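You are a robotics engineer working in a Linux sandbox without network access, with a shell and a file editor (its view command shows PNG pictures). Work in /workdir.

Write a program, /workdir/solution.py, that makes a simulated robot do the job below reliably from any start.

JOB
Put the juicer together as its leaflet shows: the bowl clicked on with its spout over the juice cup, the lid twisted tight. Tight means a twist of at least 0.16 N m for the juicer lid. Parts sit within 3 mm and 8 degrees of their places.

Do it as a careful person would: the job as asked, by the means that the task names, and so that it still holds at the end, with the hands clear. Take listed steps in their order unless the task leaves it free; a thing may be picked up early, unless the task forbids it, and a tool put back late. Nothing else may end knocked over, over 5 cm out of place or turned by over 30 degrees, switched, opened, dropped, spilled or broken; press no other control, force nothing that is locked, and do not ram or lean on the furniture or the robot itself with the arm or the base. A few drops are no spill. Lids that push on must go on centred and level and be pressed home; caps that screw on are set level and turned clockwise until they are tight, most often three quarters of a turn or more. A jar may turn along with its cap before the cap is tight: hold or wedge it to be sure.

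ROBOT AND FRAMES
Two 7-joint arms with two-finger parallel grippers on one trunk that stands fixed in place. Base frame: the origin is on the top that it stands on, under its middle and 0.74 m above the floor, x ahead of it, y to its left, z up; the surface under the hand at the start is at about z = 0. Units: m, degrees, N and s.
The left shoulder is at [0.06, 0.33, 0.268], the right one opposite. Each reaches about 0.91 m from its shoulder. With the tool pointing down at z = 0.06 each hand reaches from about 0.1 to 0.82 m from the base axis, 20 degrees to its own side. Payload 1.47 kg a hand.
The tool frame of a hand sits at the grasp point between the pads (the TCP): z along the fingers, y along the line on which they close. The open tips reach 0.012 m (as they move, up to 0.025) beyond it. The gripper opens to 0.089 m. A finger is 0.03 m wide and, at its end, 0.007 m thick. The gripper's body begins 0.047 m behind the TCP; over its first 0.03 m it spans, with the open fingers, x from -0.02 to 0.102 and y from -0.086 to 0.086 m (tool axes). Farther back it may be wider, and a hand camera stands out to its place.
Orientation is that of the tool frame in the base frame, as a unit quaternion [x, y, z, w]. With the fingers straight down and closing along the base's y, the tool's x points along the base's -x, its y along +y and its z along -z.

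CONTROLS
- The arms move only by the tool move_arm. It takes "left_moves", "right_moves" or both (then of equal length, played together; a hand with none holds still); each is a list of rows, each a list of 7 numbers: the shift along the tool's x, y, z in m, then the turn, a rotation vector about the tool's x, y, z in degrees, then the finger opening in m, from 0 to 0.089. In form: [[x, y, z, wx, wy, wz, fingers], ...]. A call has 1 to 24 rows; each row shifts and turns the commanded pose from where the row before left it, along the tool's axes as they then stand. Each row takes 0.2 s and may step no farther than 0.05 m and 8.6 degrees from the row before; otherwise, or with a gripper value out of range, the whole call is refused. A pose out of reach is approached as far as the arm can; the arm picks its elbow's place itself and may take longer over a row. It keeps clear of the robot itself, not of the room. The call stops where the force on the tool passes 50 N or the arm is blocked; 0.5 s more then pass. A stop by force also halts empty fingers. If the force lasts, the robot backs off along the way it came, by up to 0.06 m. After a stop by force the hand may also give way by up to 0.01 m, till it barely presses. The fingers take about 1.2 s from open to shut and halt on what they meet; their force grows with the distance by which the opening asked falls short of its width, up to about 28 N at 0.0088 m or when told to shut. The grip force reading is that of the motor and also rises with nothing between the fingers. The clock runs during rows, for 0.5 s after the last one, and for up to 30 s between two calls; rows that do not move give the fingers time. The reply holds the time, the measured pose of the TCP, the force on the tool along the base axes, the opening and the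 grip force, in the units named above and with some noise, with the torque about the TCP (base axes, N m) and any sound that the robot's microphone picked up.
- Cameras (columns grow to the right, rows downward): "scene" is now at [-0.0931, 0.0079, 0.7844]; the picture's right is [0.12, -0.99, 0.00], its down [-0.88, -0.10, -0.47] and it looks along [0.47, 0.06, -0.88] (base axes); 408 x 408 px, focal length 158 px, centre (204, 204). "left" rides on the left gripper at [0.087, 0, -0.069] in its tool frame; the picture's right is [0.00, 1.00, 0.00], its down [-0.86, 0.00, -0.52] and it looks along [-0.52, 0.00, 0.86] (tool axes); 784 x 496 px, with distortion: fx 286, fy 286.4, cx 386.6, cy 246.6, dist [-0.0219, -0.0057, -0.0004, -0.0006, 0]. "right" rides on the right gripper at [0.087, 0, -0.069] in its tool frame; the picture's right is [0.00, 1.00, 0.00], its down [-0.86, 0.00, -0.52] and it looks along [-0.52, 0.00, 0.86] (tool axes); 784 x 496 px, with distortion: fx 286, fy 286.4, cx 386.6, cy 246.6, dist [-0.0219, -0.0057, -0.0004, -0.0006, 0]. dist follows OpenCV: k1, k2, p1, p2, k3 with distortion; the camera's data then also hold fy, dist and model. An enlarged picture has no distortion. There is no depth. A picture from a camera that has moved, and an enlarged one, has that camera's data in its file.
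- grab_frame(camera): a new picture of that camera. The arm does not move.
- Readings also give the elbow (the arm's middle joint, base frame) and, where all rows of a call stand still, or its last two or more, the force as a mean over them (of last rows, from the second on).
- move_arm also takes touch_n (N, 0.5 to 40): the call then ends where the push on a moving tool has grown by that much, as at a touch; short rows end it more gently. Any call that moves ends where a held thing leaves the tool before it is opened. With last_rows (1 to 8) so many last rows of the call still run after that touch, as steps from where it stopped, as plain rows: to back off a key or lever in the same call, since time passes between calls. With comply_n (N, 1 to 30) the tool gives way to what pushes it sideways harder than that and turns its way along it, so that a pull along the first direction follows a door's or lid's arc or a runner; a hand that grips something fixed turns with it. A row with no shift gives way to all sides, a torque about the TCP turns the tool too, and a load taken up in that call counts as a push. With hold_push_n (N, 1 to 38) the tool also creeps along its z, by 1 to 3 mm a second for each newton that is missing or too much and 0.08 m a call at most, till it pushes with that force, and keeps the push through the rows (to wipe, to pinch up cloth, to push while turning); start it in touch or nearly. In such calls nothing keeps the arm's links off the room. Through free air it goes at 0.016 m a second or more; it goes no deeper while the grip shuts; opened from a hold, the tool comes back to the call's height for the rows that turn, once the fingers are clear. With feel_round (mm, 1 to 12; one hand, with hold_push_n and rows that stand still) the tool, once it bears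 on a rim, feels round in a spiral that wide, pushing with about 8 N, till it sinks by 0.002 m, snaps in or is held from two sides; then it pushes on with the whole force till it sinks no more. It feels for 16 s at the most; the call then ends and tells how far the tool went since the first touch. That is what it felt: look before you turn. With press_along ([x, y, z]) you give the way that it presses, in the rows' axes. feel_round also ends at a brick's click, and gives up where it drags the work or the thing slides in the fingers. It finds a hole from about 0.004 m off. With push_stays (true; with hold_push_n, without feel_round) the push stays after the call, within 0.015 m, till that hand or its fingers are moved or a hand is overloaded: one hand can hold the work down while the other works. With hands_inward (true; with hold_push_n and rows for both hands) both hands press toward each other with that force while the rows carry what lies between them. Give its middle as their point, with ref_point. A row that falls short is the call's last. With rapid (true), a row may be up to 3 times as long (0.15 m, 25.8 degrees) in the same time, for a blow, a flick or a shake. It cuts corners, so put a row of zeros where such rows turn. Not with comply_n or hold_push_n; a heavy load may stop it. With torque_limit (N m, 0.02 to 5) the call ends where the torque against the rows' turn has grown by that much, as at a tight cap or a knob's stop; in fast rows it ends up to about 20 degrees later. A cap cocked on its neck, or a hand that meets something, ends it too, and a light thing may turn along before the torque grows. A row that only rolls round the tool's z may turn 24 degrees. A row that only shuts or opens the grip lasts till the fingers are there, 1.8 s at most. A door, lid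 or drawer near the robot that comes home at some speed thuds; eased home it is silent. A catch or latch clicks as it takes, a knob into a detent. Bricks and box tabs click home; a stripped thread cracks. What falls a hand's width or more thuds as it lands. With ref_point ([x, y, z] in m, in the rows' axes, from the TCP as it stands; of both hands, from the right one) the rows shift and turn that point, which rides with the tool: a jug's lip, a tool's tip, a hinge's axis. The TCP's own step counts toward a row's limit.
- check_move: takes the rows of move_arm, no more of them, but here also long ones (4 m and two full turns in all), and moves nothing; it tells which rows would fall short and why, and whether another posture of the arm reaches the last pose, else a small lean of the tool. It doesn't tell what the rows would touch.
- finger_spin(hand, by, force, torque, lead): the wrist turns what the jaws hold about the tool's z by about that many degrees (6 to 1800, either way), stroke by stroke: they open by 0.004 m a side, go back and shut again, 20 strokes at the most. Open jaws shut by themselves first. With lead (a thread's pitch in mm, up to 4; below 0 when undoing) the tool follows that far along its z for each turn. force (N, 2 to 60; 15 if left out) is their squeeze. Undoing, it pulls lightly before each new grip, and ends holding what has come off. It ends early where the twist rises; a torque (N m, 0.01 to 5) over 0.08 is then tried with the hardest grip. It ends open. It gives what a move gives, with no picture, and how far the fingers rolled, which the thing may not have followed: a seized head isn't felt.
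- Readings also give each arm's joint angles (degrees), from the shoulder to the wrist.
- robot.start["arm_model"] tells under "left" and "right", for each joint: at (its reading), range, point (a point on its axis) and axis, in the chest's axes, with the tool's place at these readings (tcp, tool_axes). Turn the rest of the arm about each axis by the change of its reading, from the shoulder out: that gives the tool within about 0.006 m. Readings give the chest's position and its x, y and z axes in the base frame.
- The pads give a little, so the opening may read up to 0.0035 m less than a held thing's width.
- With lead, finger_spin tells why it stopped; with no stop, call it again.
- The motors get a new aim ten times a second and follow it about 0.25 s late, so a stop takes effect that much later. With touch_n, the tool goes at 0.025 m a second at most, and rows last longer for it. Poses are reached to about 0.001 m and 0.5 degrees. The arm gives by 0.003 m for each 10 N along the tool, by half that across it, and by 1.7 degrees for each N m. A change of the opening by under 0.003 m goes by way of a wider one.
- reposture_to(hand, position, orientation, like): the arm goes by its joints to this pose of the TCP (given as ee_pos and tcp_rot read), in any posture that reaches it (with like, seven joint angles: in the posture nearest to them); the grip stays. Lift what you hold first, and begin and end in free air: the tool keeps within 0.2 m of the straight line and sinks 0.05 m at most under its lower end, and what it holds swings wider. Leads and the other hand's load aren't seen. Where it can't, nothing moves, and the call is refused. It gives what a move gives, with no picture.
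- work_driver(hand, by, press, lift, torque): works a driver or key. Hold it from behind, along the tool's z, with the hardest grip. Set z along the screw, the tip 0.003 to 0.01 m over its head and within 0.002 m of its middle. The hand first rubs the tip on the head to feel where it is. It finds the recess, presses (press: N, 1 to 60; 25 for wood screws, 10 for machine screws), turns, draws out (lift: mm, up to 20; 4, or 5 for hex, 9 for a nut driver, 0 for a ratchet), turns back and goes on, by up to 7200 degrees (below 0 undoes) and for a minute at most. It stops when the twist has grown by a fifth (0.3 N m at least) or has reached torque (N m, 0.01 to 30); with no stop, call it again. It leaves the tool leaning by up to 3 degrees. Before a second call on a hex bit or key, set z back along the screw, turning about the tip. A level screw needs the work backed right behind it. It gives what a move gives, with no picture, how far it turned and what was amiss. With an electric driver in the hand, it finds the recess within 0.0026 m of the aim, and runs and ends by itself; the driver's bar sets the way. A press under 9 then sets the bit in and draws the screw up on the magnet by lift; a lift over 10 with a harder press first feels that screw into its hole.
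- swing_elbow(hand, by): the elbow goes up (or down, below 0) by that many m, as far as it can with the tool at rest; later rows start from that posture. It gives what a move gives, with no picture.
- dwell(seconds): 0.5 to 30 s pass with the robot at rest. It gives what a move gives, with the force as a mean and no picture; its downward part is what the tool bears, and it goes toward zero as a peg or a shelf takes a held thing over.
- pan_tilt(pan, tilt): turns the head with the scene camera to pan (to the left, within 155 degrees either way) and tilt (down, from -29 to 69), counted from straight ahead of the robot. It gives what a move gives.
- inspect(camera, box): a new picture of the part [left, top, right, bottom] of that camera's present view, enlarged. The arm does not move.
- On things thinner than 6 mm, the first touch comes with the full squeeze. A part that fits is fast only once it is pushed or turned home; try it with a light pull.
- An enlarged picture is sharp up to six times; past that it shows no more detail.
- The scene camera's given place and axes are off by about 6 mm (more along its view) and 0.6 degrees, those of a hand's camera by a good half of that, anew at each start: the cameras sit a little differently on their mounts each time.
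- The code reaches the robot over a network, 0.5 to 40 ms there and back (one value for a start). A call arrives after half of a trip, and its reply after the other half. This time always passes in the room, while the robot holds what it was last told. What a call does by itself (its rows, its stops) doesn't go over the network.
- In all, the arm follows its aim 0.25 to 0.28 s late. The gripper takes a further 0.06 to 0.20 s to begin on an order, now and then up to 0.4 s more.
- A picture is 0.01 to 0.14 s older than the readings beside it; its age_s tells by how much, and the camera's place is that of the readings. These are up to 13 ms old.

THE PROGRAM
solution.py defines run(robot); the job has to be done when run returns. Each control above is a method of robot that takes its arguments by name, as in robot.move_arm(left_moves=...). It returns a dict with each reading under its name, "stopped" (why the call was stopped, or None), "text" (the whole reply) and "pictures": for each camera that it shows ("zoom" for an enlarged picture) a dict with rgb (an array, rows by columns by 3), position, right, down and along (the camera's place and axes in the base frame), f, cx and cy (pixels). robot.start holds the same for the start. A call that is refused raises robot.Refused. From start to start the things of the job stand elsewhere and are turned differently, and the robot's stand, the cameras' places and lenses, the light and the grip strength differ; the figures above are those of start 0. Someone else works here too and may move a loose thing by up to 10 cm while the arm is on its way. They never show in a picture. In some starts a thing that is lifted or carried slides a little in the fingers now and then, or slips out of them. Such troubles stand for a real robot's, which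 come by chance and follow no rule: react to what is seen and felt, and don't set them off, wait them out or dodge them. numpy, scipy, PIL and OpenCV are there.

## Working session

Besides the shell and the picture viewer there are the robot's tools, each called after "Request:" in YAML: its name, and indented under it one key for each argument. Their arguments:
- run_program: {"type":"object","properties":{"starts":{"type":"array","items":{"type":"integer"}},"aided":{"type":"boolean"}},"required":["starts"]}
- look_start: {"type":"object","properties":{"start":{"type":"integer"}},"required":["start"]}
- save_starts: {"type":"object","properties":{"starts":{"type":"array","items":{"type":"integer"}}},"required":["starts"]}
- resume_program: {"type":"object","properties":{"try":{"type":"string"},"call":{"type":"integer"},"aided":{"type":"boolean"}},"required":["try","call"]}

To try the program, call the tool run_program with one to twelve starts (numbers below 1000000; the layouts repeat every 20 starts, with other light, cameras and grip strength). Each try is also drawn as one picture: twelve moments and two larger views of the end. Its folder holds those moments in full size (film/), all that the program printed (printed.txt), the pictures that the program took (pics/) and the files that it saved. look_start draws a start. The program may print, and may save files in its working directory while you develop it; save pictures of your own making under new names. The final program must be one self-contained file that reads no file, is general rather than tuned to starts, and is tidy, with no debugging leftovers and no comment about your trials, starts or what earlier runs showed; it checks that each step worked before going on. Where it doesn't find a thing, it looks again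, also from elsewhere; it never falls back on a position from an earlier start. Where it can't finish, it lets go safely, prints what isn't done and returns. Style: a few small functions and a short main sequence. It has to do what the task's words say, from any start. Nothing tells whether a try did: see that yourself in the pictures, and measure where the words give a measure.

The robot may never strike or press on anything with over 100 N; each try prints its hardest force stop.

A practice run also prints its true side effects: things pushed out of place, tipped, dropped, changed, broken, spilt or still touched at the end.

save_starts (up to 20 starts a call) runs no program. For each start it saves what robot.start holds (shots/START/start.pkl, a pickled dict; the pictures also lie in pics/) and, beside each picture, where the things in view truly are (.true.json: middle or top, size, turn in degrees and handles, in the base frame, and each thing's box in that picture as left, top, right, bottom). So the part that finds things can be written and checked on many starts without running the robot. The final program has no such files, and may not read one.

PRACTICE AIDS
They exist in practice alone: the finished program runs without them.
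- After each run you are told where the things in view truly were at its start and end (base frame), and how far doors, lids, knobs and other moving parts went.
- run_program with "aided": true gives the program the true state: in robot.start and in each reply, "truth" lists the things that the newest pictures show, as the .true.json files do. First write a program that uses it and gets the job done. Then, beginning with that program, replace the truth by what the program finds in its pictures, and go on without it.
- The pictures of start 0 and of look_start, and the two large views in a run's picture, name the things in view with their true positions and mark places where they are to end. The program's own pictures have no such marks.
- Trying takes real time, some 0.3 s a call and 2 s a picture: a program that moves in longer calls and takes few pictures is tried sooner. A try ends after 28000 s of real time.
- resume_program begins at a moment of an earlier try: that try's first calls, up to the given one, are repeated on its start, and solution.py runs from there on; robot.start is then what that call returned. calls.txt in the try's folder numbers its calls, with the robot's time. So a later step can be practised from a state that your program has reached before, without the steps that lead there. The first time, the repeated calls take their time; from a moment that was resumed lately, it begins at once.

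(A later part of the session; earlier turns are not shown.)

```bash
cd /workdir && ls && cat lib0.py && cat vis.py
```

```text
body.py
cal.pkl
dump.py
lib0.py
mont.py
pics
pp.sh
rect.py
runs
rz.py
shots
sift.pkl
sift.py
solution.py
start0
t1.py
v
vis.py
import numpy as np, cv2, pickle
from scipy.spatial.transform import Rotation as Rot
np.set_printoptions(precision=4,suppress=True,linewidth=160)
def down(yaw, lean=0):
    return Rot.from_euler('z', yaw, degrees=True) * Rot.from_quat([0,1,0,0]) * Rot.from_euler('y', lean, degrees=True)
def proj(c,P):
    d=np.atleast_2d(P)-c['position']; z=d@c['along']
    return np.c_[c['cx']+c['f']*(d@c['right'])/z, c['cy']+c.get('fy',c['f'])*(d@c['down'])/z]
class Bot:
    def __init__(s, robot):
        s.r = robot; s.last = robot.start; s.g={h:min(0.089,s.last[h+'_grip_width']) for h in('left','right')}; s.shots=[]; s.truth={}; s.upd(robot.start)
    def upd(s,r):
        for t in r.get('truth',[]) or []: s.truth[t['name']]=t
    def pose(s, h):
        return np.array(s.last[h+'_ee_pos']), Rot.from_quat(s.last[h+'_tcp_rot'])
    def show(s,h,tag=''):
        L=s.last; p,R=s.pose(h); M=R.as_matrix()
        print(f"{tag} t={L['time_s']} {h} p={p} yaw={np.degrees(np.arctan2(-M[1,0],-M[0,0])):.1f} tilt={np.degrees(M[:2,2]).round(1)} F={L[h+'_force']} T={L[h+'_wrist_torque']} w={L[h+'_grip_width']} gf={L[h+'_grasp_force']} J={np.round(L[h+'_joint angles']).astype(int)} stop={(L['stopped'] or '')[-0:][:70]}", {k:v for k,v in L.items() if 'sound' in k or 'heard' in k} or '')
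        ex=[l for l in L['text'].split('\n') if not l.startswith(('time_s','left','right','chest','head'))]
        ex=[l for l in ex if l!=L['stopped']]
        if ex: print('    TEXT',ex)
    def rows(s,h,rows,tag='',**kw):
        s.last = s.r.move_arm(**{h+'_moves': [list(map(float,x)) for x in rows]}, **kw); s.g[h]=rows[-1][6]
        if tag is not None: s.show(h,tag)
    def go(s, h, p, R, g=None, step=0.045, tag='go', still=0, **kw):
        if g is None: g=s.g[h]
        p0, R0 = s.pose(h); p=np.array(p)
        rv = (R0.inv()*R).as_rotvec()
        n = int(max(1, np.ceil(np.linalg.norm(p-p0)/step), np.ceil(np.degrees(np.linalg.norm(rv))/8)))
        rows=[]
        for i in range(n):
            Ri = R0*Rot.from_rotvec(rv*i/n)
            rows.append([*Ri.inv().apply((p-p0)/n), *np.degrees(rv/n), g])
        rows+= [[0]*6+[g]]*still
        for i in range(0,len(rows),24):
            s.rows(h,rows[i:i+24],None,**kw)
            if s.last['stopped']: break
        if tag is not None: s.show(h,f'{tag} {p}')
        return s.last
    def grip(s,h,g,n=1): s.rows(h,[[0]*6+[g]]*n,'grip')
    def cam(s,h):
        if h=='scene':
            c=dict(s.r.start['pictures'].get('scene') or s.scene); return c
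        p,R=s.pose(h)
        return dict(position=p+R.apply([0.0865,0,-0.069]),right=R.apply([0,1,0]),down=R.apply([-0.8558,0,-0.5172]),along=R.apply([-0.5172,0,0.8558]),f=286,cx=386.6,cy=246.6)
    def zoom(s,h,P,rad,tag=''):
        c=s.cam(h); u,v=proj(c,P)[0]; r=rad*c['f']/((np.array(P)-c['position'])@c['along'])
        W,H=(408,408) if h=='scene' else (784,496); rx=r*W/H
        box=[int(max(0,u-rx)),int(max(0,v-r)),int(min(W,u+rx)),int(min(H,v+r))]
        return s.box(h,box,tag)
    def box(s,h,box,tag=''):
        r=s.r.inspect(camera=h,box=box); s.upd(r); pic=dict(r['pictures']['zoom']); pic['tag']=tag; pic['cam']=h; pic['truth']=r.get('truth')
        if h!='scene': pic['tcp']=s.last[h+'_ee_pos']; pic['rot']=s.last[h+'_tcp_rot']
        s.shots.append(pic); cv2.imwrite(f'z{len(s.shots)-1:02d}_{tag}.png',pic['rgb'][...,::-1]); pickle.dump(s.shots,open('shots.pkl','wb'))
        return pic
def tip(w): return float(np.interp(w,[0,0.02,0.045,0.06,0.07,0.08,0.089],[0.0245,0.025,0.0235,0.021,0.0185,0.0155,0.012]))
def fine(b,h,p,R,g=None,tol=0.0005,n=4):
    for i in range(n):
        b.go(h,p,R,g,tag=None)
        if np.linalg.norm(b.pose(h)[0]-p)<tol: break
    b.show(h,f'fine{i} {np.array(p)}')

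SH={'left':np.array([0.06,0.33]),'right':np.array([0.06,-0.33])}
def yaw_of(R):
    M=R.as_matrix(); return np.degrees(np.arctan2(-M[1,0],-M[0,0]))
def az(h,p): d=np.array(p[:2])-SH[h]; return np.degrees(np.arctan2(d[1],d[0]))
def travel(b,h,p,yaw,g=None,tag='travel',still=0):
    """level move; the wrist never crosses its limit"""
    if g is None: g=b.g[h]
    p0,R0=b.pose(h); p=np.array(p,float); y0=yaw_of(R0)
    s0=(y0-az(h,p0))%360; s1=(yaw-az(h,p))%360
    dy=s1-s0+az(h,p)-az(h,p0)
    n=int(max(1,np.ceil(np.linalg.norm(p-p0)/0.045),np.ceil(abs(dy)/8)))
    rows=[];Rp=R0
    for i in range(1,n+1):
        Ri=down(y0+dy*i/n); rows.append([*Rp.inv().apply((p-p0)/n),*np.degrees((Rp.inv()*Ri).as_rotvec()),g]); Rp=Ri
    rows+=[[0]*6+[g]]*still
    for i in range(0,len(rows),24):
        b.rows(h,rows[i:i+24],None)
        if b.last['stopped']: break
    if tag: b.show(h,f'{tag} {p} {yaw:.0f}')
def axis(T,name):
    t=T[name]; c=np.array(t['centre']); off={'juicing bowl':[-0.019,0.024,0],'juicer base':[0,0.0365,0]}.get(name,[0,0,0])
    return c+Rot.from_euler('z',t['yaw'],degrees=True).apply(off)
def info(b,name):
    b.upd(b.r.grab_frame(camera='scene')); t=b.truth[name]
    print('   TRUTH',name,axis(b.truth,name)[:2],t['foot_top_z'],'yaw',t['yaw'],'tilt',t['tilt'],{k:v for k,v in t.items() if k not in('name','centre','size','yaw','tilt','box','foot_top_z')})
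def pick(b,h,name,yaw,g0,w,depth,off=0,g1=0):
    T=b.truth; top=T[name]['foot_top_z'][1]; R=down(yaw); c=axis(T,name)+R.apply([0,off,0])
    print('==',name)
    travel(b,h,[c[0],c[1],0.28],yaw,g0,tag=None)
    b.go(h,[c[0],c[1],top+0.04],R,g0,tag=None)
    b.go(h,[c[0],c[1],top-depth+tip(w)],R,step=0.01,touch_n=8,tag=None)
    fine(b,h,[c[0],c[1],top-depth+tip(w)],R,g0)
    b.grip(h,g1,1)
    dz=b.pose(h)[0][2]-T[name]['foot_top_z'][0]
    b.go(h,[c[0],c[1],0.33],R,tag=None)
    return dz
def place(b,h,name,xy,yaw,z0,z1,off=0,touch=6):
    R=down(yaw); c=np.r_[xy,0]+R.apply([0,off,0])
    travel(b,h,[c[0],c[1],max(0.33,z0+0.02)],yaw,tag=None)
    fine(b,h,[c[0],c[1],z0],R); info(b,name)
    b.go(h,[c[0],c[1],z1],R,step=0.005,touch_n=touch); info(b,name)
def leave(b,h,g,home=None):
    b.grip(h,g,1); p,R=b.pose(h)
    b.go(h,[p[0],p[1],max(0.33,p[2]+0.06)],R,tag=None)
def park(b,h):
    s=1 if h=='left' else -1
    travel(b,h,[0.3,0.4*s,0.35],120*s,tag=None)
import numpy as np, cv2
from scipy.spatial.transform import Rotation as Rot
from scipy.optimize import least_squares
np.set_printoptions(precision=4,suppress=True,linewidth=160)

class View:
    def __init__(s,pic,mount=np.zeros(6)):
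        s.pic=pic; s.f=pic['f']; s.c=np.array([pic['cx'],pic['cy']])-0.5
        s.img=cv2.GaussianBlur(np.sqrt(pic['rgb'].astype('f4')/255),(0,0),1.0)
        s.set(mount)
    def set(s,mount):
        ax=np.array([s.pic[k] for k in('right','down','along')]).T
        s.eye=s.pic['position']+ax@mount[:3]; s.axes=Rot.from_matrix(ax).as_matrix()@Rot.from_rotvec(mount[3:]).as_matrix()
    def project(s,P):
        q=(P-s.eye)@s.axes
        return s.c+s.f*q[...,:2]/q[...,2:], q[...,2]/s.f
    def sample(s,uv,img=None):
        sh=uv.shape[:-1]; m=uv.reshape(sh[0],-1,2).astype('f4')
        o=cv2.remap(s.img if img is None else img,m,None,cv2.INTER_LINEAR,borderMode=cv2.BORDER_REPLICATE)
        return o.reshape(*sh,-1)
    def inside(s,uv):
        return ((uv>2)&(uv<np.array(s.img.shape[1::-1])-3)).all(-1)
def rot(pose): return (Rot.from_rotvec([pose[4],pose[5],0])*Rot.from_euler('z',pose[3])).as_matrix()
def place(pose,P): return P@rot(pose).T+pose[:3]
def ring(r,z,y=0):
    a=np.linspace(0,2*np.pi,int(np.clip(r/0.0005,24,90)),endpoint=False); c,s=np.cos(a),np.sin(a)
    return np.c_[r*c,y+r*s,0*a+z,-s,c,0*a]
def line(p,q):
    p,q=np.array(p,float),np.array(q,float); L=np.linalg.norm(q-p); t=np.linspace(0.05,0.95,int(np.clip(L/0.003,4,40)))[:,None]
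    return np.c_[p+t*(q-p),0*t+(q-p)/L]
def flanks(r0,z0,r1,z1,eye):
    d=np.hypot(*eye[:2]); k=(r0+(r1-r0)*(eye[2]-z0)/(z1-z0))/d
    if abs(k)>0.9: return np.zeros((0,6))
    out=[]
    for sg in(1,-1):
        a=np.arctan2(eye[1],eye[0])+sg*np.arccos(k); u=np.array([np.cos(a),np.sin(a)])
        out.append(line([*r0*u,z0],[*r1*u,z1]))
    return np.vstack(out)
def hidden(P,eye,solids):
    S=np.array(solids,float).reshape(-1,5); d=(eye-P)[:,None]; P=P[:,None]
    t0=np.clip((S[:,3]-P[...,2])/d[...,2],0,1); t1=np.clip((S[:,4]-P[...,2])/d[...,2],0,1)
    t=np.clip(((S[:,:2]-P[...,:2])*d[...,:2]).sum(-1)/(d[...,:2]**2).sum(-1),t0,t1)
    return ((np.linalg.norm(P[...,:2]+t[...,None]*d[...,:2]-S[:,:2],axis=-1)<S[:,2]-0.0005)&(t1>t0+1e-3)).any(1)
def match(v,pose,E,reach):
    P=place(pose,E[:,:3]); uv,px=v.project(P); t=v.project(place(pose,E[:,:3]+1e-3*E[:,3:6]))[0]-uv
    n=t[:,::-1]*[1,-1]/np.linalg.norm(t,axis=1,keepdims=True)
    k=max(2.0,reach/np.median(px)); s=np.arange(-np.ceil(k)-1,np.ceil(k)+1.01,0.5)
    prof=v.sample(uv[:,None]+s[:,None]*n[:,None]); g=np.linalg.norm(prof[:,2:]-prof[:,:-2],axis=-1); s=s[1:-1]
    peak=(g[:,1:-1]>=g[:,2:])&(g[:,1:-1]>g[:,:-2]); sc=g[:,1:-1]*peak*np.exp(-(s[1:-1]/k)**2)
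    i=sc.argmax(1)+1; r=np.arange(len(i)); a,b,c=g[r,i-1],g[r,i],g[r,i+1]
    off=s[i]+0.25*(a-c)/np.minimum(a-2*b+c,-1e-9)
    ok=v.inside(uv)&(sc.max(1)>0.004)
    return uv+off[:,None]*n,n,px,b,ok

MODELS={'base':dict(
  edges=[ring(0.0546,0.1052),ring(0.0566,0.1052),ring(0.0046,0.131),ring(0.063,0.0155),ring(0.030,0.013,-0.1),
         line([0.036,-0.06,0.009],[0.036,-0.136,0.009]),line([-0.036,-0.06,0.009],[-0.036,-0.136,0.009]),line([-0.036,-0.136,0.009],[0.036,-0.136,0.009])],
  flanks=[],solids=[(0.063,0.0,0.016),(0.061,0,0.06),(0.0585,0,0.09),(0.0566,0,0.104)])}
def outline(name,v,pose,blockers=()):
    m=MODELS[name]; eye=(v.eye-pose[:3])@rot(pose)
    E=np.vstack(m['edges']+[flanks(*f,eye) for f in m['flanks']])
    ok=~hidden(E[:,:3],eye,[(0,0,*s) for s in m['solids']])&~hidden(place(pose,E[:,:3]),v.eye,blockers)
    return E[ok&v.inside(v.project(place(pose,E[:,:3]))[0])]
def normals(v,pose,E):
    uv,px=v.project(place(pose,E[:,:3])); t=v.project(place(pose,E[:,:3]+1e-3*E[:,3:6]))[0]-uv
    return uv,t[:,::-1]*[1,-1]/np.linalg.norm(t,axis=1,keepdims=True),px
def scan(v,pose,E,shifts):
    uv,n,px=normals(v,pose,E); q=v.project(place(pose,E[:,:3])+shifts[:,None])[0]
    g=np.linalg.norm(v.sample(q+n)-v.sample(q-n),axis=-1)
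    return np.sqrt(np.minimum(g,0.1)).mean(1)
def grid(*axes): return np.stack(np.meshgrid(*axes),-1).reshape(-1,len(axes))
def span(r,step): return np.arange(-r,r+1e-9,step)
def align(name,v,pose,reach,dz=(0,),blockers=()):
    E=outline(name,v,pose,blockers); pose=pose.copy()
    for r,step,z,k in((reach,0.001,dz,2),(0.001,0.0005,span(0.001,0.001)*(len(dz)>1),1)):
        sh=grid(span(r,step),span(r,step),z); pose[:3]+=sh[scan(v,pose,E[::k],sh).argmax()]
    return pose
def calibrate(V,pose):
    poses=[align('base',v,pose,0.009,span(0.006,0.002)) for v in V]
    x=np.r_[np.zeros(6),pose[[0,1,3]]]
    def at(x): return np.array([x[6],x[7],0,x[8],0,0])
    for reach in(0.001,0.0008,0.0008):
        obs=[]
        for v,p in zip(V,poses):
            E=outline('base',v,p); q,n,px,g,ok=match(v,p,E,reach); obs.append((v,E[ok,:3],q[ok],n[ok],px[ok]))
        def res(x):
            out=[x[:3]*0.05,x[3:6]*0.02]
            for v,P,q,n,px in obs:
                v.set(x[:6]); out.append(((v.project(place(at(x),P))[0]-q)*n).sum(1)*px)
            return np.concatenate(out)
        x=least_squares(res,x,x_scale=0.001).x if reach==0.001 else x
        r=least_squares(res,x,loss='cauchy',f_scale=0.0003,x_scale=0.001); x=r.x; e=res(x); poses=[at(x)]*len(V)
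    return x[:6],at(x),np.median(abs(e)),np.mean(abs(e)<0.0005)
def tpose(t):
    a=np.radians(t['yaw']); off={'juicing bowl':[-0.0185,0.0235],'juicer base':[0,0.0365]}.get(t['name'],[0,0])
    c=np.array(t['centre'][:2])+off[0]*np.array([np.cos(a),np.sin(a)])+off[1]*np.array([-np.sin(a),np.cos(a)])
    return np.array([*c,t['foot_top_z'][0],a,0,0])
```

```bash
cd /workdir && cat body.py && cat t1.py && cat rz.py && cat mont.py && cat pp.sh && ls runs && nproc && free -g
```

```text
def run(robot):
    b = Bot(robot); T=b.truth
    for h,s in (('left',1),('right',-1)):
        p,R=b.pose(h); b.go(h,[p[0],p[1],0.42],R,tag=None)
        travel(b,h,[0.46,0.08+0.4*s,0.42],180,tag='over',still=1)
    r=robot.pan_tilt(pan=8,tilt=58); b.last=r
    b.upd(robot.grab_frame(camera='scene'))
    b.box('scene',[140,130,270,260],'scene')
    for h in ('left','right'):
        b.box(h,[60,0,400,215],'over'); b.box(h,[384,0,724,215],'over'); b.box(h,[150,0,634,306],'over')
    A=axis(T,'juicer base')
    for h,s in (('left',1),('right',-1)):
        for z,psis in ((0.32,(90,180,270)),(0.22,(270,180,90))):
            for psi in psis:
                travel(b,h,[A[0],A[1],z],az(h,A)+psi,still=1,tag=None)
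                b.zoom(h,[A[0],A[1],0.07],0.11 if z>0.3 else 0.095,'base')
        b.show(h)
        b.go(h,[A[0],A[1],0.35],b.pose(h)[1],tag=None)
        travel(b,h,[0.4,0.08+0.4*s,0.4],120*s,tag=None)
from vis import *
import pickle,time
out={}
for s in range(20,26):
    S=pickle.load(open(f'runs/011_start{s}/shots.pkl','rb'))
    p0=tpose([t for t in S[0]['truth'] if t['name']=='juicer base'][0])
    for h in('left','right'):
        pics=[p for p in S if p['cam']==h and p['tag']=='base']
        for sel in((0,1,2,3,4,5),(0,2,3,5),(0,2,4),(1,3,5)):
            t=time.time(); m,p,e,fr=calibrate([View(pics[i]) for i in sel],p0+[0.003,-0.002,0,0.01,0,0])
            if len(sel)==6: out[s,h]=m,p
            print(s,h,len(sel),(m[:3]*1000).round(1),np.degrees(m[3:]).round(2),((p-p0)[:2]*1000).round(2),round(np.degrees(p[3]-p0[3]),2),round(e*1000,3),round(fr,2),round(time.time()-t,1))
pickle.dump(out,open('cal.pkl','wb'))
from vis import *
import pickle
def grads(v):
    v.gx=cv2.Sobel(v.img,cv2.CV_32F,1,0)/8; v.gy=cv2.Sobel(v.img,cv2.CV_32F,0,1)/8
def rzmap(V,c,rs,zs,arc='all',N=48):
    tot=np.zeros((len(zs),len(rs))); 
    for v in V:
        if not hasattr(v,'gx'): grads(v)
        a0=np.arctan2(*(v.eye[:2]-c[:2])[::-1])
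        a=a0+{'all':np.linspace(0,2*np.pi,N,endpoint=False),'near':np.linspace(-1.3,1.3,N),'far':np.pi+np.linspace(-1.5,1.5,N)}[arc]
        R,Z,A=np.meshgrid(rs,zs,a); P=np.stack([c[0]+R*np.cos(A),c[1]+R*np.sin(A),c[2]+Z],-1)
        uv,px=v.project(P); t=v.project(P+1e-3*np.stack([-np.sin(A),np.cos(A),0*A],-1))[0]-uv; t/=np.linalg.norm(t,axis=-1,keepdims=True)
        g=np.linalg.norm(v.sample(uv,v.gx)*t[...,1:]-v.sample(uv,v.gy)*t[...,:1],axis=-1)*v.inside(uv)
        tot+=np.sqrt(g).mean(-1)
    return tot/len(V)
def peaks(M,rs,zs,n=8):
    from scipy.ndimage import maximum_filter
    I=np.argwhere((M==maximum_filter(M,(9,5)))); I=sorted(I,key=lambda i:-M[tuple(i)])[:n]
    return [(round(rs[j]*1000,1),round(zs[i]*1000,1),round(M[i,j],3)) for i,j in I]
if __name__=='__main__':
    from scipy.optimize import minimize
    from mont import mont
    C=pickle.load(open('sift.pkl','rb')); ims=[]
    for s,h in((20,'right'),(21,'left'),(25,'left'),(23,'right')):
        S=pickle.load(open(f'runs/011_start{s}/shots.pkl','rb')); V=[View(p,C[s,h]) for p in S if p['cam']==h and p['tag']=='base']
        t=[t for t in S[0]['truth'] if t['name']=='juicer base'][0]; a=np.radians(t['yaw']); c0=np.array(t['centre'][:2])+0.0365*np.array([-np.sin(a),np.cos(a)])
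        rs=np.arange(0.048,0.06,0.00025); zs=np.arange(0.09,0.12,0.001)
        best=min(((-(rzmap(V,np.r_[c0+[dx,dy],0],rs[::2],zs[::2],N=16)**4).sum(),dx,dy) for dx in np.arange(-.002,.0021,.001) for dy in np.arange(-.002,.0021,.001)))
        r=minimize(lambda d:-(rzmap(V,np.r_[c0+d/1000,0],rs,zs[::2],N=24)**4).sum(),np.array(best[1:])*1000+0.01,method='Nelder-Mead',options=dict(xatol=0.05,fatol=1,initial_simplex=np.array(best[1:])*1000+np.array([[0,0],[.5,0],[0,.5]])))
        c=np.r_[c0+r.x/1000,0]; print(s,h,'axis off',r.x)
        r1=np.arange(0.002,0.009,0.0002); z1=np.arange(0.12,0.145,0.0005); print(' shaft',peaks(rzmap(V,c,r1,z1),r1,z1,3))
        zs=np.arange(0.09,0.12,0.0005)
        row=[]
        for arc in('all','near','far'):
            M=rzmap(V,c,rs,zs,arc); print(' ',arc,peaks(M,rs,zs,4)); row.append(M)
        r1=np.arange(0.055,0.068,0.00025); z1=np.arange(-0.01,0.04,0.001); print(' foot',peaks(rzmap(V,c,r1,z1,'near'),r1,z1,3))
        r1=np.arange(0.024,0.036,0.00025); z1=np.arange(-0.002,0.02,0.0005)
        o=[]
        for d in np.arange(0.096,0.104,0.0005):
            for e in np.arange(-0.002,0.0021,0.001):
                cc=c+d*np.array([np.sin(a),-np.cos(a),0])+e*np.array([np.cos(a),np.sin(a),0]); M=rzmap(V,cc,r1[::2],z1[::2],N=24); o.append(((M**4).sum(),d,e,cc))
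        _,d,e,cc=max(o,key=lambda x:x[0]); print(' ring',round(d,4),round(e,4),peaks(rzmap(V,cc,r1,z1),r1,z1,3))
import sys,cv2,numpy as np
def mont(files,out,cols,scale=1.0,labels=True):
    ims=[cv2.imread(f) if isinstance(f,str) else f for f in files]
    ims=[cv2.resize(i,None,fx=scale,fy=scale,interpolation=cv2.INTER_AREA if scale<1 else cv2.INTER_CUBIC) for i in ims]
    h=max(i.shape[0] for i in ims); w=max(i.shape[1] for i in ims)
    rows=(len(ims)+cols-1)//cols
    M=np.zeros((rows*h,cols*w,3),np.uint8)
    for k,i in enumerate(ims):
        M[k//cols*h:k//cols*h+i.shape[0],k%cols*w:k%cols*w+i.shape[1]]=i
        if labels and isinstance(files[k],str): cv2.putText(M,files[k][-34:],(k%cols*w+3,k//cols*h+12),0,0.4,(0,255,255),1)
    cv2.imwrite(out,M)
if __name__=='__main__':
    mont(sys.argv[4:],sys.argv[1],int(sys.argv[2]),float(sys.argv[3]))
sed -E 's/ T=\[[^]]*\]//; s/stopped in row ([0-9]+) \((left|right) hand\): /r\1 /; s/the force on the tool changed by as muc.*/touch/; s/stop= *$//; s/ +/ /g; s/\[ /[/g; s/ \]/]/g' $1
002_start0
003_start0
004_start0
005_start0
006_start0
007_start0
008_start0
009_start0
010_start0
011_start20
011_start21
011_start22
011_start23
011_start24
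011_start25
2
               total        used        free      shared  buff/cache   available
Mem:               3           0           3           0           0           3
Swap:              0           0           0
```

```bash
cd /workdir && ls runs/011_start20 && python mont.py v/a.png 3 0.7 runs/011_start20/z03*.png runs/011_start20/z06*.png runs/011_start20/z00*.png runs/011_start22/z03*.png runs/011_start22/z06*.png runs/011_start22/z00*.png runs/011_start24/z03*.png runs/011_start24/z06*.png runs/011_start24/z00*.png; ls runs/003_start0
```

```text
calls.txt
film
film.png
pics
printed.txt
shots.pkl
solution.py
z00_scene.png
z01_over.png
z02_over.png
z03_over.png
z04_over.png
z05_over.png
z06_over.png
z07_base.png
z08_base.png
z09_base.png
z10_base.png
z11_base.png
z12_base.png
z13_base.png
z14_base.png
z15_base.png
z16_base.png
z17_base.png
z18_base.png
calls.txt
film
film.png
pics
printed.txt
shots.pkl
solution.py
z00_cage_top.png
z01_cage_0.png
z02_cage_60.png
z03_lid_top.png
z04_lid_0.png
z05_pusher_top.png
z06_pusher_70.png
z07_cup_top.png
z08_cup_-70.png
z09_bowl_top.png
z10_bowl_0.png
z11_bowl_-60.png
z12_sieve_top.png
z13_sieve_0.png
z14_auger_top.png
z15_auger_60.png
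z16_base_top.png
z17_base_70.png
z18_base_0.png
```

View /workdir/v/a.png

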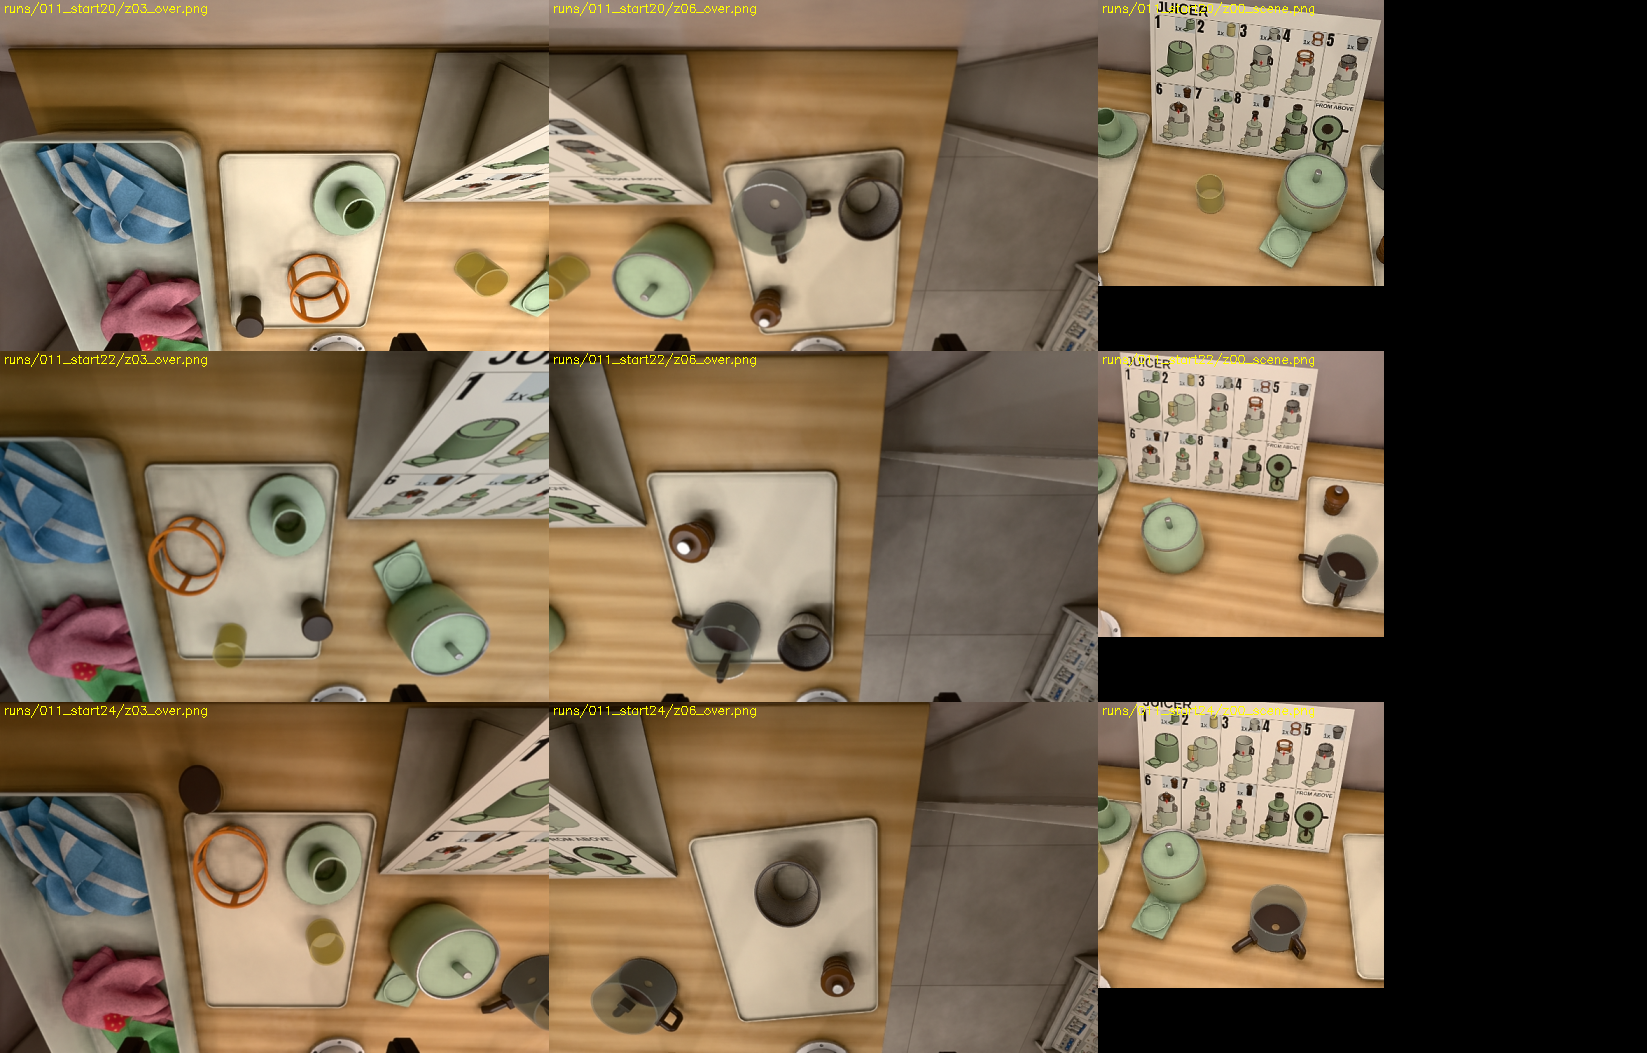

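```bash
cd /workdir && python mont.py v/a.png 4 0.55 runs/003_start0/z0[0-9]*.png runs/003_start0/z1[0-5]*.png
```

```text
(no output)
```

View /workdir/v/a.png

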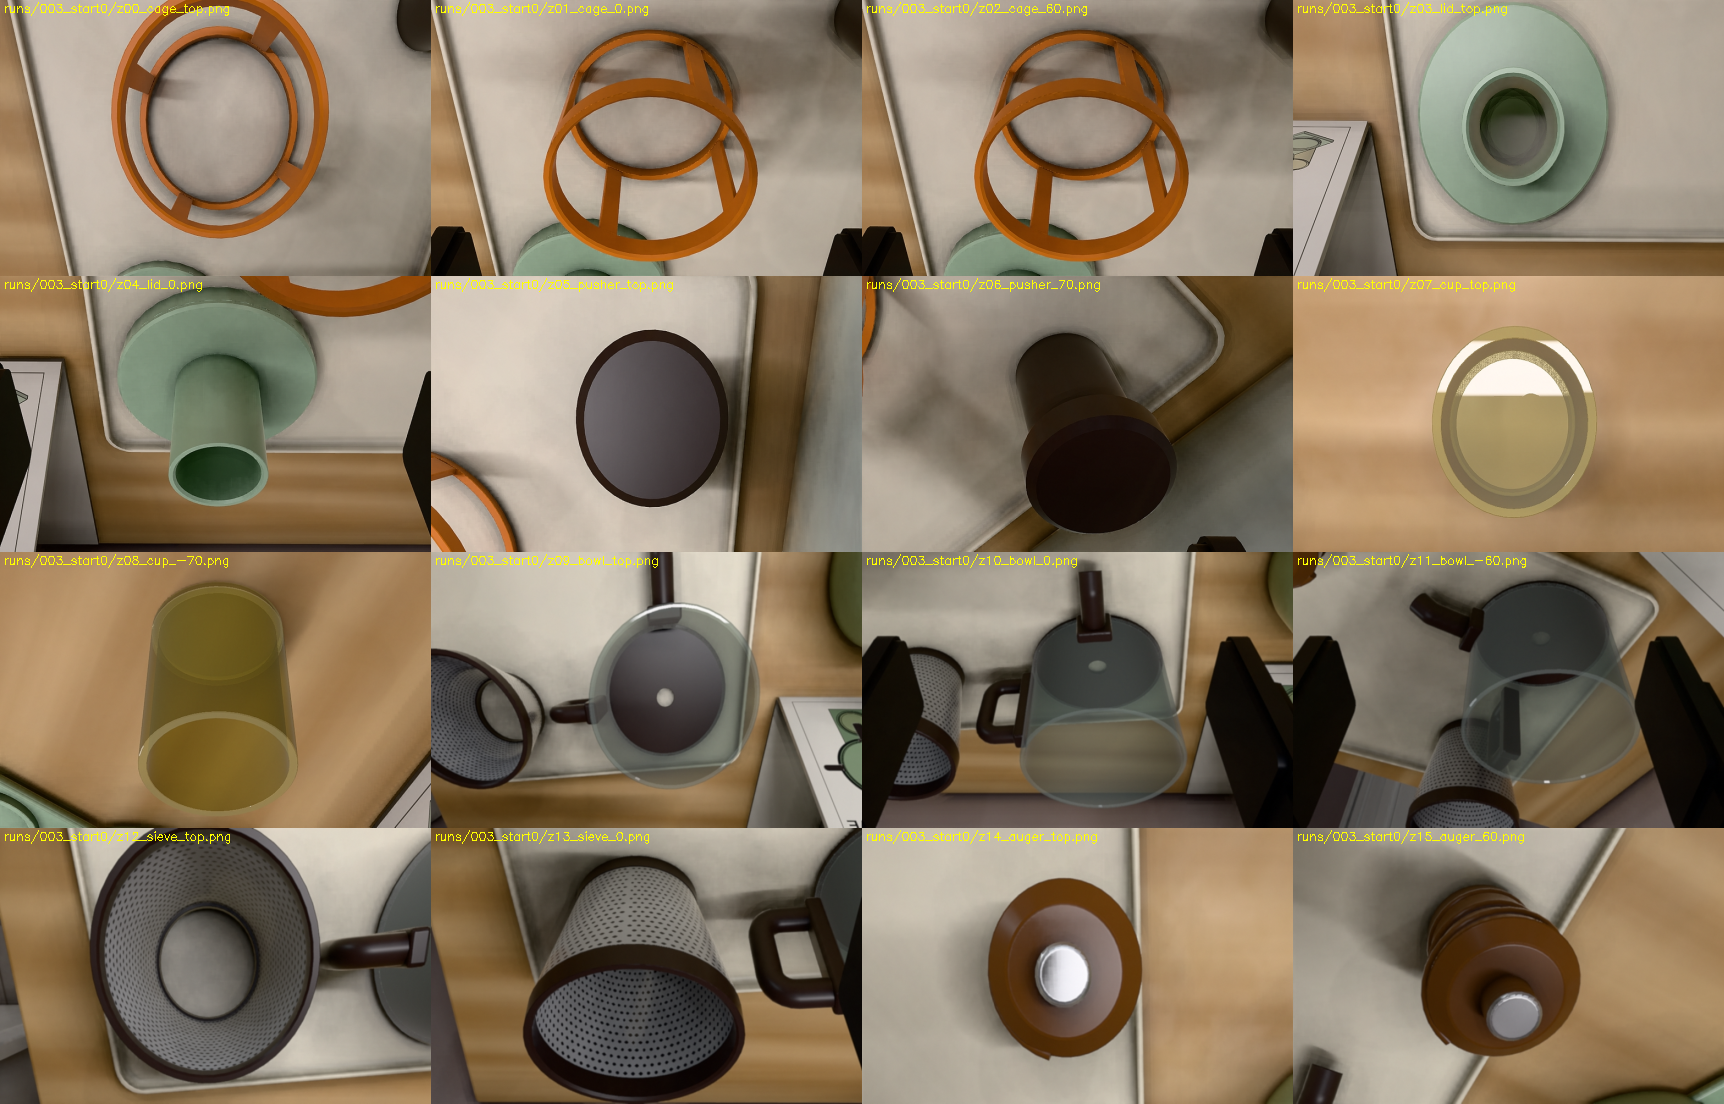

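```bash
cd /workdir && python -c "
import pickle
S=pickle.load(open('runs/011_start20/shots.pkl','rb'))
for t in S[0]['truth']: print(t)
print(S[0].keys())
s=pickle.load(open('shots/0/start.pkl','rb')); print(s.keys()); print(s['arm_model']['left'])
"; tail -25 runs/010_start0/printed.txt | bash pp.sh /dev/stdin | cut -c1-260; head -c 1500 runs/010_start0/calls.txt | cut -c1-200
```

```text
{'name': 'juicer base', 'centre': [0.271, -0.068, 0.066], 'size': [0.126, 0.199, 0.131], 'yaw': -114.0, 'tilt': 0, 'foot_top_z': [0.0, 0.131]}
{'name': 'wiper cage', 'centre': [0.26, 0.393, 0.042], 'size': [0.096, 0.096, 0.076], 'yaw': 152.0, 'tilt': 0, 'foot_top_z': [0.004, 0.08]}
{'name': 'juicer sieve', 'centre': [0.412, -0.4, 0.043], 'size': [0.087, 0.087, 0.078], 'yaw': -85.0, 'tilt': 0, 'foot_top_z': [0.004, 0.082]}
{'name': 'auger', 'centre': [0.219, -0.237, 0.043], 'size': [0.054, 0.054, 0.078], 'yaw': 93.0, 'tilt': 0, 'foot_top_z': [0.004, 0.082]}
{'name': 'pusher', 'centre': [0.202, 0.509, 0.042], 'size': [0.049, 0.049, 0.076], 'yaw': 73.0, 'tilt': 0, 'foot_top_z': [0.004, 0.08]}
{'name': 'juice cup', 'centre': [0.282, 0.111, 0.033], 'size': [0.054, 0.054, 0.066], 'yaw': 53.0, 'tilt': 0, 'foot_top_z': [0.0, 0.066]}
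{'name': 'juicing bowl', 'centre': [0.378, -0.281, 0.047], 'size': [0.142, 0.152, 0.085], 'yaw': -85.0, 'tilt': 0, 'foot_top_z': [0.004, 0.089]}
{'name': 'juicer lid', 'centre': [0.403, 0.35, 0.041], 'size': [0.112, 0.112, 0.074], 'yaw': -90.0, 'tilt': 0, 'foot_top_z': [0.004, 0.078]}
{'name': 'right juicer tray', 'centre': [0.306, -0.333, 0.006], 'size': [0.27, 0.33, 0.011], 'yaw': -85.0, 'tilt': 0, 'foot_top_z': [0.0, 0.011]}
{'name': 'blue striped towel', 'centre': [0.412, 0.691, 0.029], 'corners': [[0.374, 0.779, 0.016], [0.369, 0.584, 0.016], [0.416, 0.59, 0.035], [0.487, 0.791, 0.014]], 'top_z': 0.084, 'own_corners': [[0.422, 0.744, 0.005], [0.375, 0.61, 0.005], [0.429, 0.654, 0.047], [0.487, 0.791, 0.014]], 'lies_open': 0.21}
dict_keys(['position', 'right', 'down', 'along', 'f', 'cx', 'cy', 'age_s', 'rgb', 'tag', 'cam', 'truth'])
dict_keys(['stopped', 'text', 'time_s', 'left_ee_pos', 'left_tcp_rot', 'left_force', 'left_wrist_torque', 'left_grip_width', 'left_grasp_force', 'left_joint angles', 'left_elbow', 'right_ee_pos', 'right_tcp_rot', 'right_force', 'right_wrist_torque', 'right_grip_width', 'right_grasp_force', 'right_joint angles', 'right_elbow', 'chest position', 'chest axes', 'head pan, tilt', 'pictures', 'arm_model'])
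{'at': [46.56, -12.8, -7.43, 118.46, -1.71, 74.25, -140.2], 'range': [[-175.0, 175.0], [-116.0, 118.0], [-175.0, 175.0], [-3.0, 181.0], [-175.0, 175.0], [-95.0, 178.0], [-175.0, 175.0]], 'point': [[0.06, 0.33, 0.0], [0.06, 0.33, 0.0], [0.0154, 0.3771, 0.2858], [0.0552, 0.345, 0.2973], [0.3262, 0.1224, 0.2788], [0.3262, 0.1224, 0.2788], [0.3846, 0.0737, 0.1818]], 'axis': [[0.0, 0.0, -1.0], [0.7261, 0.6875, 0.0], [0.1524, -0.1609, -0.9751], [0.6333, 0.7734, -0.0287], [-0.7397, 0.6158, 0.2715], [0.6398, 0.7685, 0.0001], [0.0, -0.0001, 1.0]], 'slides': [False, False, False, False, False, False, False], 'tcp': [0.3846, 0.0738, 0.032], 'tool_axes': [[-1.0, -0.0004, 0.0], [-0.0004, 1.0, 0.0001], [0.0, 0.0001, -1.0]]}
turn t=176.6 left p=[0.3058 -0.0835 0.2366] yaw=87.9 tilt=[-0.2 0.2] F=[-1.4, 3.4, 3.4] w=0.0455 gf=26.8 J=[-2 4 62 113 -4 65 -30] 
 TRUTH juicer lid [0.306 -0.084] [0.175, 0.249] yaw -121.0 tilt 0 {}
 base -113.0 -113.0
turn t=178.4 left p=[0.3061 -0.0834 0.2365] yaw=71.9 tilt=[-0.1 0.2] F=[-0.2, 1.1, 2.7] w=0.0455 gf=27.0 J=[-2 4 63 113 -4 65 -46] 
 TRUTH juicer lid [0.306 -0.084] [0.175, 0.249] yaw -137.0 tilt 0 {}
 base -113.0 -113.0
turn t=180.2 left p=[0.3061 -0.0834 0.2361] yaw=55.9 tilt=[-0.3 -0.] F=[-0.5, 2.6, 4.4] w=0.0455 gf=26.2 J=[-3 4 64 113 -4 65 -62] 
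 TRUTH juicer lid [0.306 -0.084] [0.174, 0.248] yaw -153.0 tilt 0 {}
 base -113.0 -113.0
turn t=182.0 left p=[0.3059 -0.0835 0.2358] yaw=40.1 tilt=[-0.3 0.] F=[-0.7, 1.6, 4.9] w=0.0455 gf=27.1 J=[-4 5 65 113 -4 65 -77] 
 TRUTH juicer lid [0.306 -0.084] [0.174, 0.248] yaw -168.0 tilt 0 {}
 base -113.0 -113.0
turn t=183.8 left p=[0.3052 -0.084 0.2353] yaw=24.2 tilt=[-0.2 0.1] F=[-1.2, 1.0, 2.6] w=0.0451 gf=26.1 J=[-5 5 66 113 -5 65 -93] 
 TRUTH juicer lid [0.306 -0.084] [0.174, 0.248] yaw 177.0 tilt 0 {}
 base -113.0 -113.0
turn t=185.9 left p=[0.3045 -0.084 0.2348] yaw=8.9 tilt=[-0.2 0.1] F=[-2.8, 0.4, 3.3] w=0.046 gf=27.5 J=[-6 5 67 113 -5 65 -108] 
 TRUTH juicer lid [0.306 -0.084] [0.173, 0.247] yaw 169.0 tilt 0 {}
 base -114.0 -114.0
turn t=187.7 left p=[0.3054 -0.0835 0.2342] yaw=-7.9 tilt=[-0.2 -0.1] F=[-1.5, 5.2, 6.6] w=0.0457 gf=26.8 J=[-7 5 68 114 -5 65 -125] 
 TRUTH juicer lid [0.306 -0.084] [0.173, 0.247] yaw 169.0 tilt 0 {}
 base -114.0 -114.0
turn t=188.9 left p=[0.3057 -0.0835 0.2339] yaw=-13.4 tilt=[-0.3 0.2] F=[-0.6, 0.1, 0.0] w=0.0457 gf=26.7 J=[-7 6 68 113 -6 65 -130] stop=r3 the torque grew by the amount asked; the 
 TRUTH juicer lid [0.306 -0.084] [0.173, 0.247] yaw 169.0 tilt 0 {}
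 base -114.0 -114.0
 t=190.5 left p=[0.3058 -0.0835 0.2339] yaw=-13.3 tilt=[-0.3 0.2] F=[-1.4, 0.9, 0.9] w=0.0457 gf=27.4 J=[-7 6 68 113 -6 65 -130] 
1 3.8 s move_arm
2 6.7 s move_arm
3 8.1 s move_arm
4 10.2 s move_arm
5 11.0 s move_arm
6 11.8 s move_arm
7 13.1 s move_arm
8 14.8 s move_arm
9 18.4 s move_arm
10 20.1 s move_arm
11 20.9 s move_arm
12 21.6 s move_arm
13 22.4 s move_arm
14 22.4 s grab_frame
15 23.9 s move_arm
16 23.9 s grab_frame
17 25.1 s move_arm
18 26.8 s move_arm
19 26.9 s grab_frame
20 31.0 s move_arm
21 32.6 s move_arm
22 33.9 s move_arm
23 36.0 s move_arm
24 36.7 s move_arm
25 37.5 s move_arm
26 38.3 s move_arm
27 39.0 s move_arm
28 40.4 s move_arm
29 42.1 s move_arm
30 43.7 s move_arm
31 44.9 s move_arm
32 45.6 s move_arm
33 46.4 s move_arm
34 47.1 s move_arm
35 47.1 s grab_frame
36 49.6 s move_arm
37 49.6 s grab_frame
38 51.2 s move_arm
39 51.2 s grab_frame
40 52.8 s move_arm
41 52.8 s grab_frame
42 54.4 s move_arm
43 54.4 s grab_frame
44 56.0 s move_arm
45 56.0 s grab_frame
46 57.5 s move_arm
47 57.6 s grab_frame
48 60.0 s move_arm
49 61.4 s move_arm
50 61.4 s grab_frame
51 61.4 s grab_frame
52 64.2 s move_arm
53 64.2 s grab_frame
54 67.0 s move_arm
55 68.3 s move_arm
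56 69.8 s move_arm
57 70.6 s move_arm
58 71.3 s move_arm
59 72.1 s move_arm
60 72.8 s move_arm
61 74.4 s move_arm
62 76.1 s move_arm
63 79.2 s move_arm
64 80.1 s move_arm
65 80.9 s move_arm
66 81.6 s move_arm
67 82.5 s move_arm
68 82.6 s grab_frame
69 86.5 s move_arm
70 86.5 s grab_frame
71 87.7 s move_arm
72 88.8 s move_arm
73 88.9 s grab_frame
74 92.0 s move_arm
75 94.1 s move_arm
76 96.2 s move_arm
77 97.6 s move_arm
78 98.4 s move_ar
```

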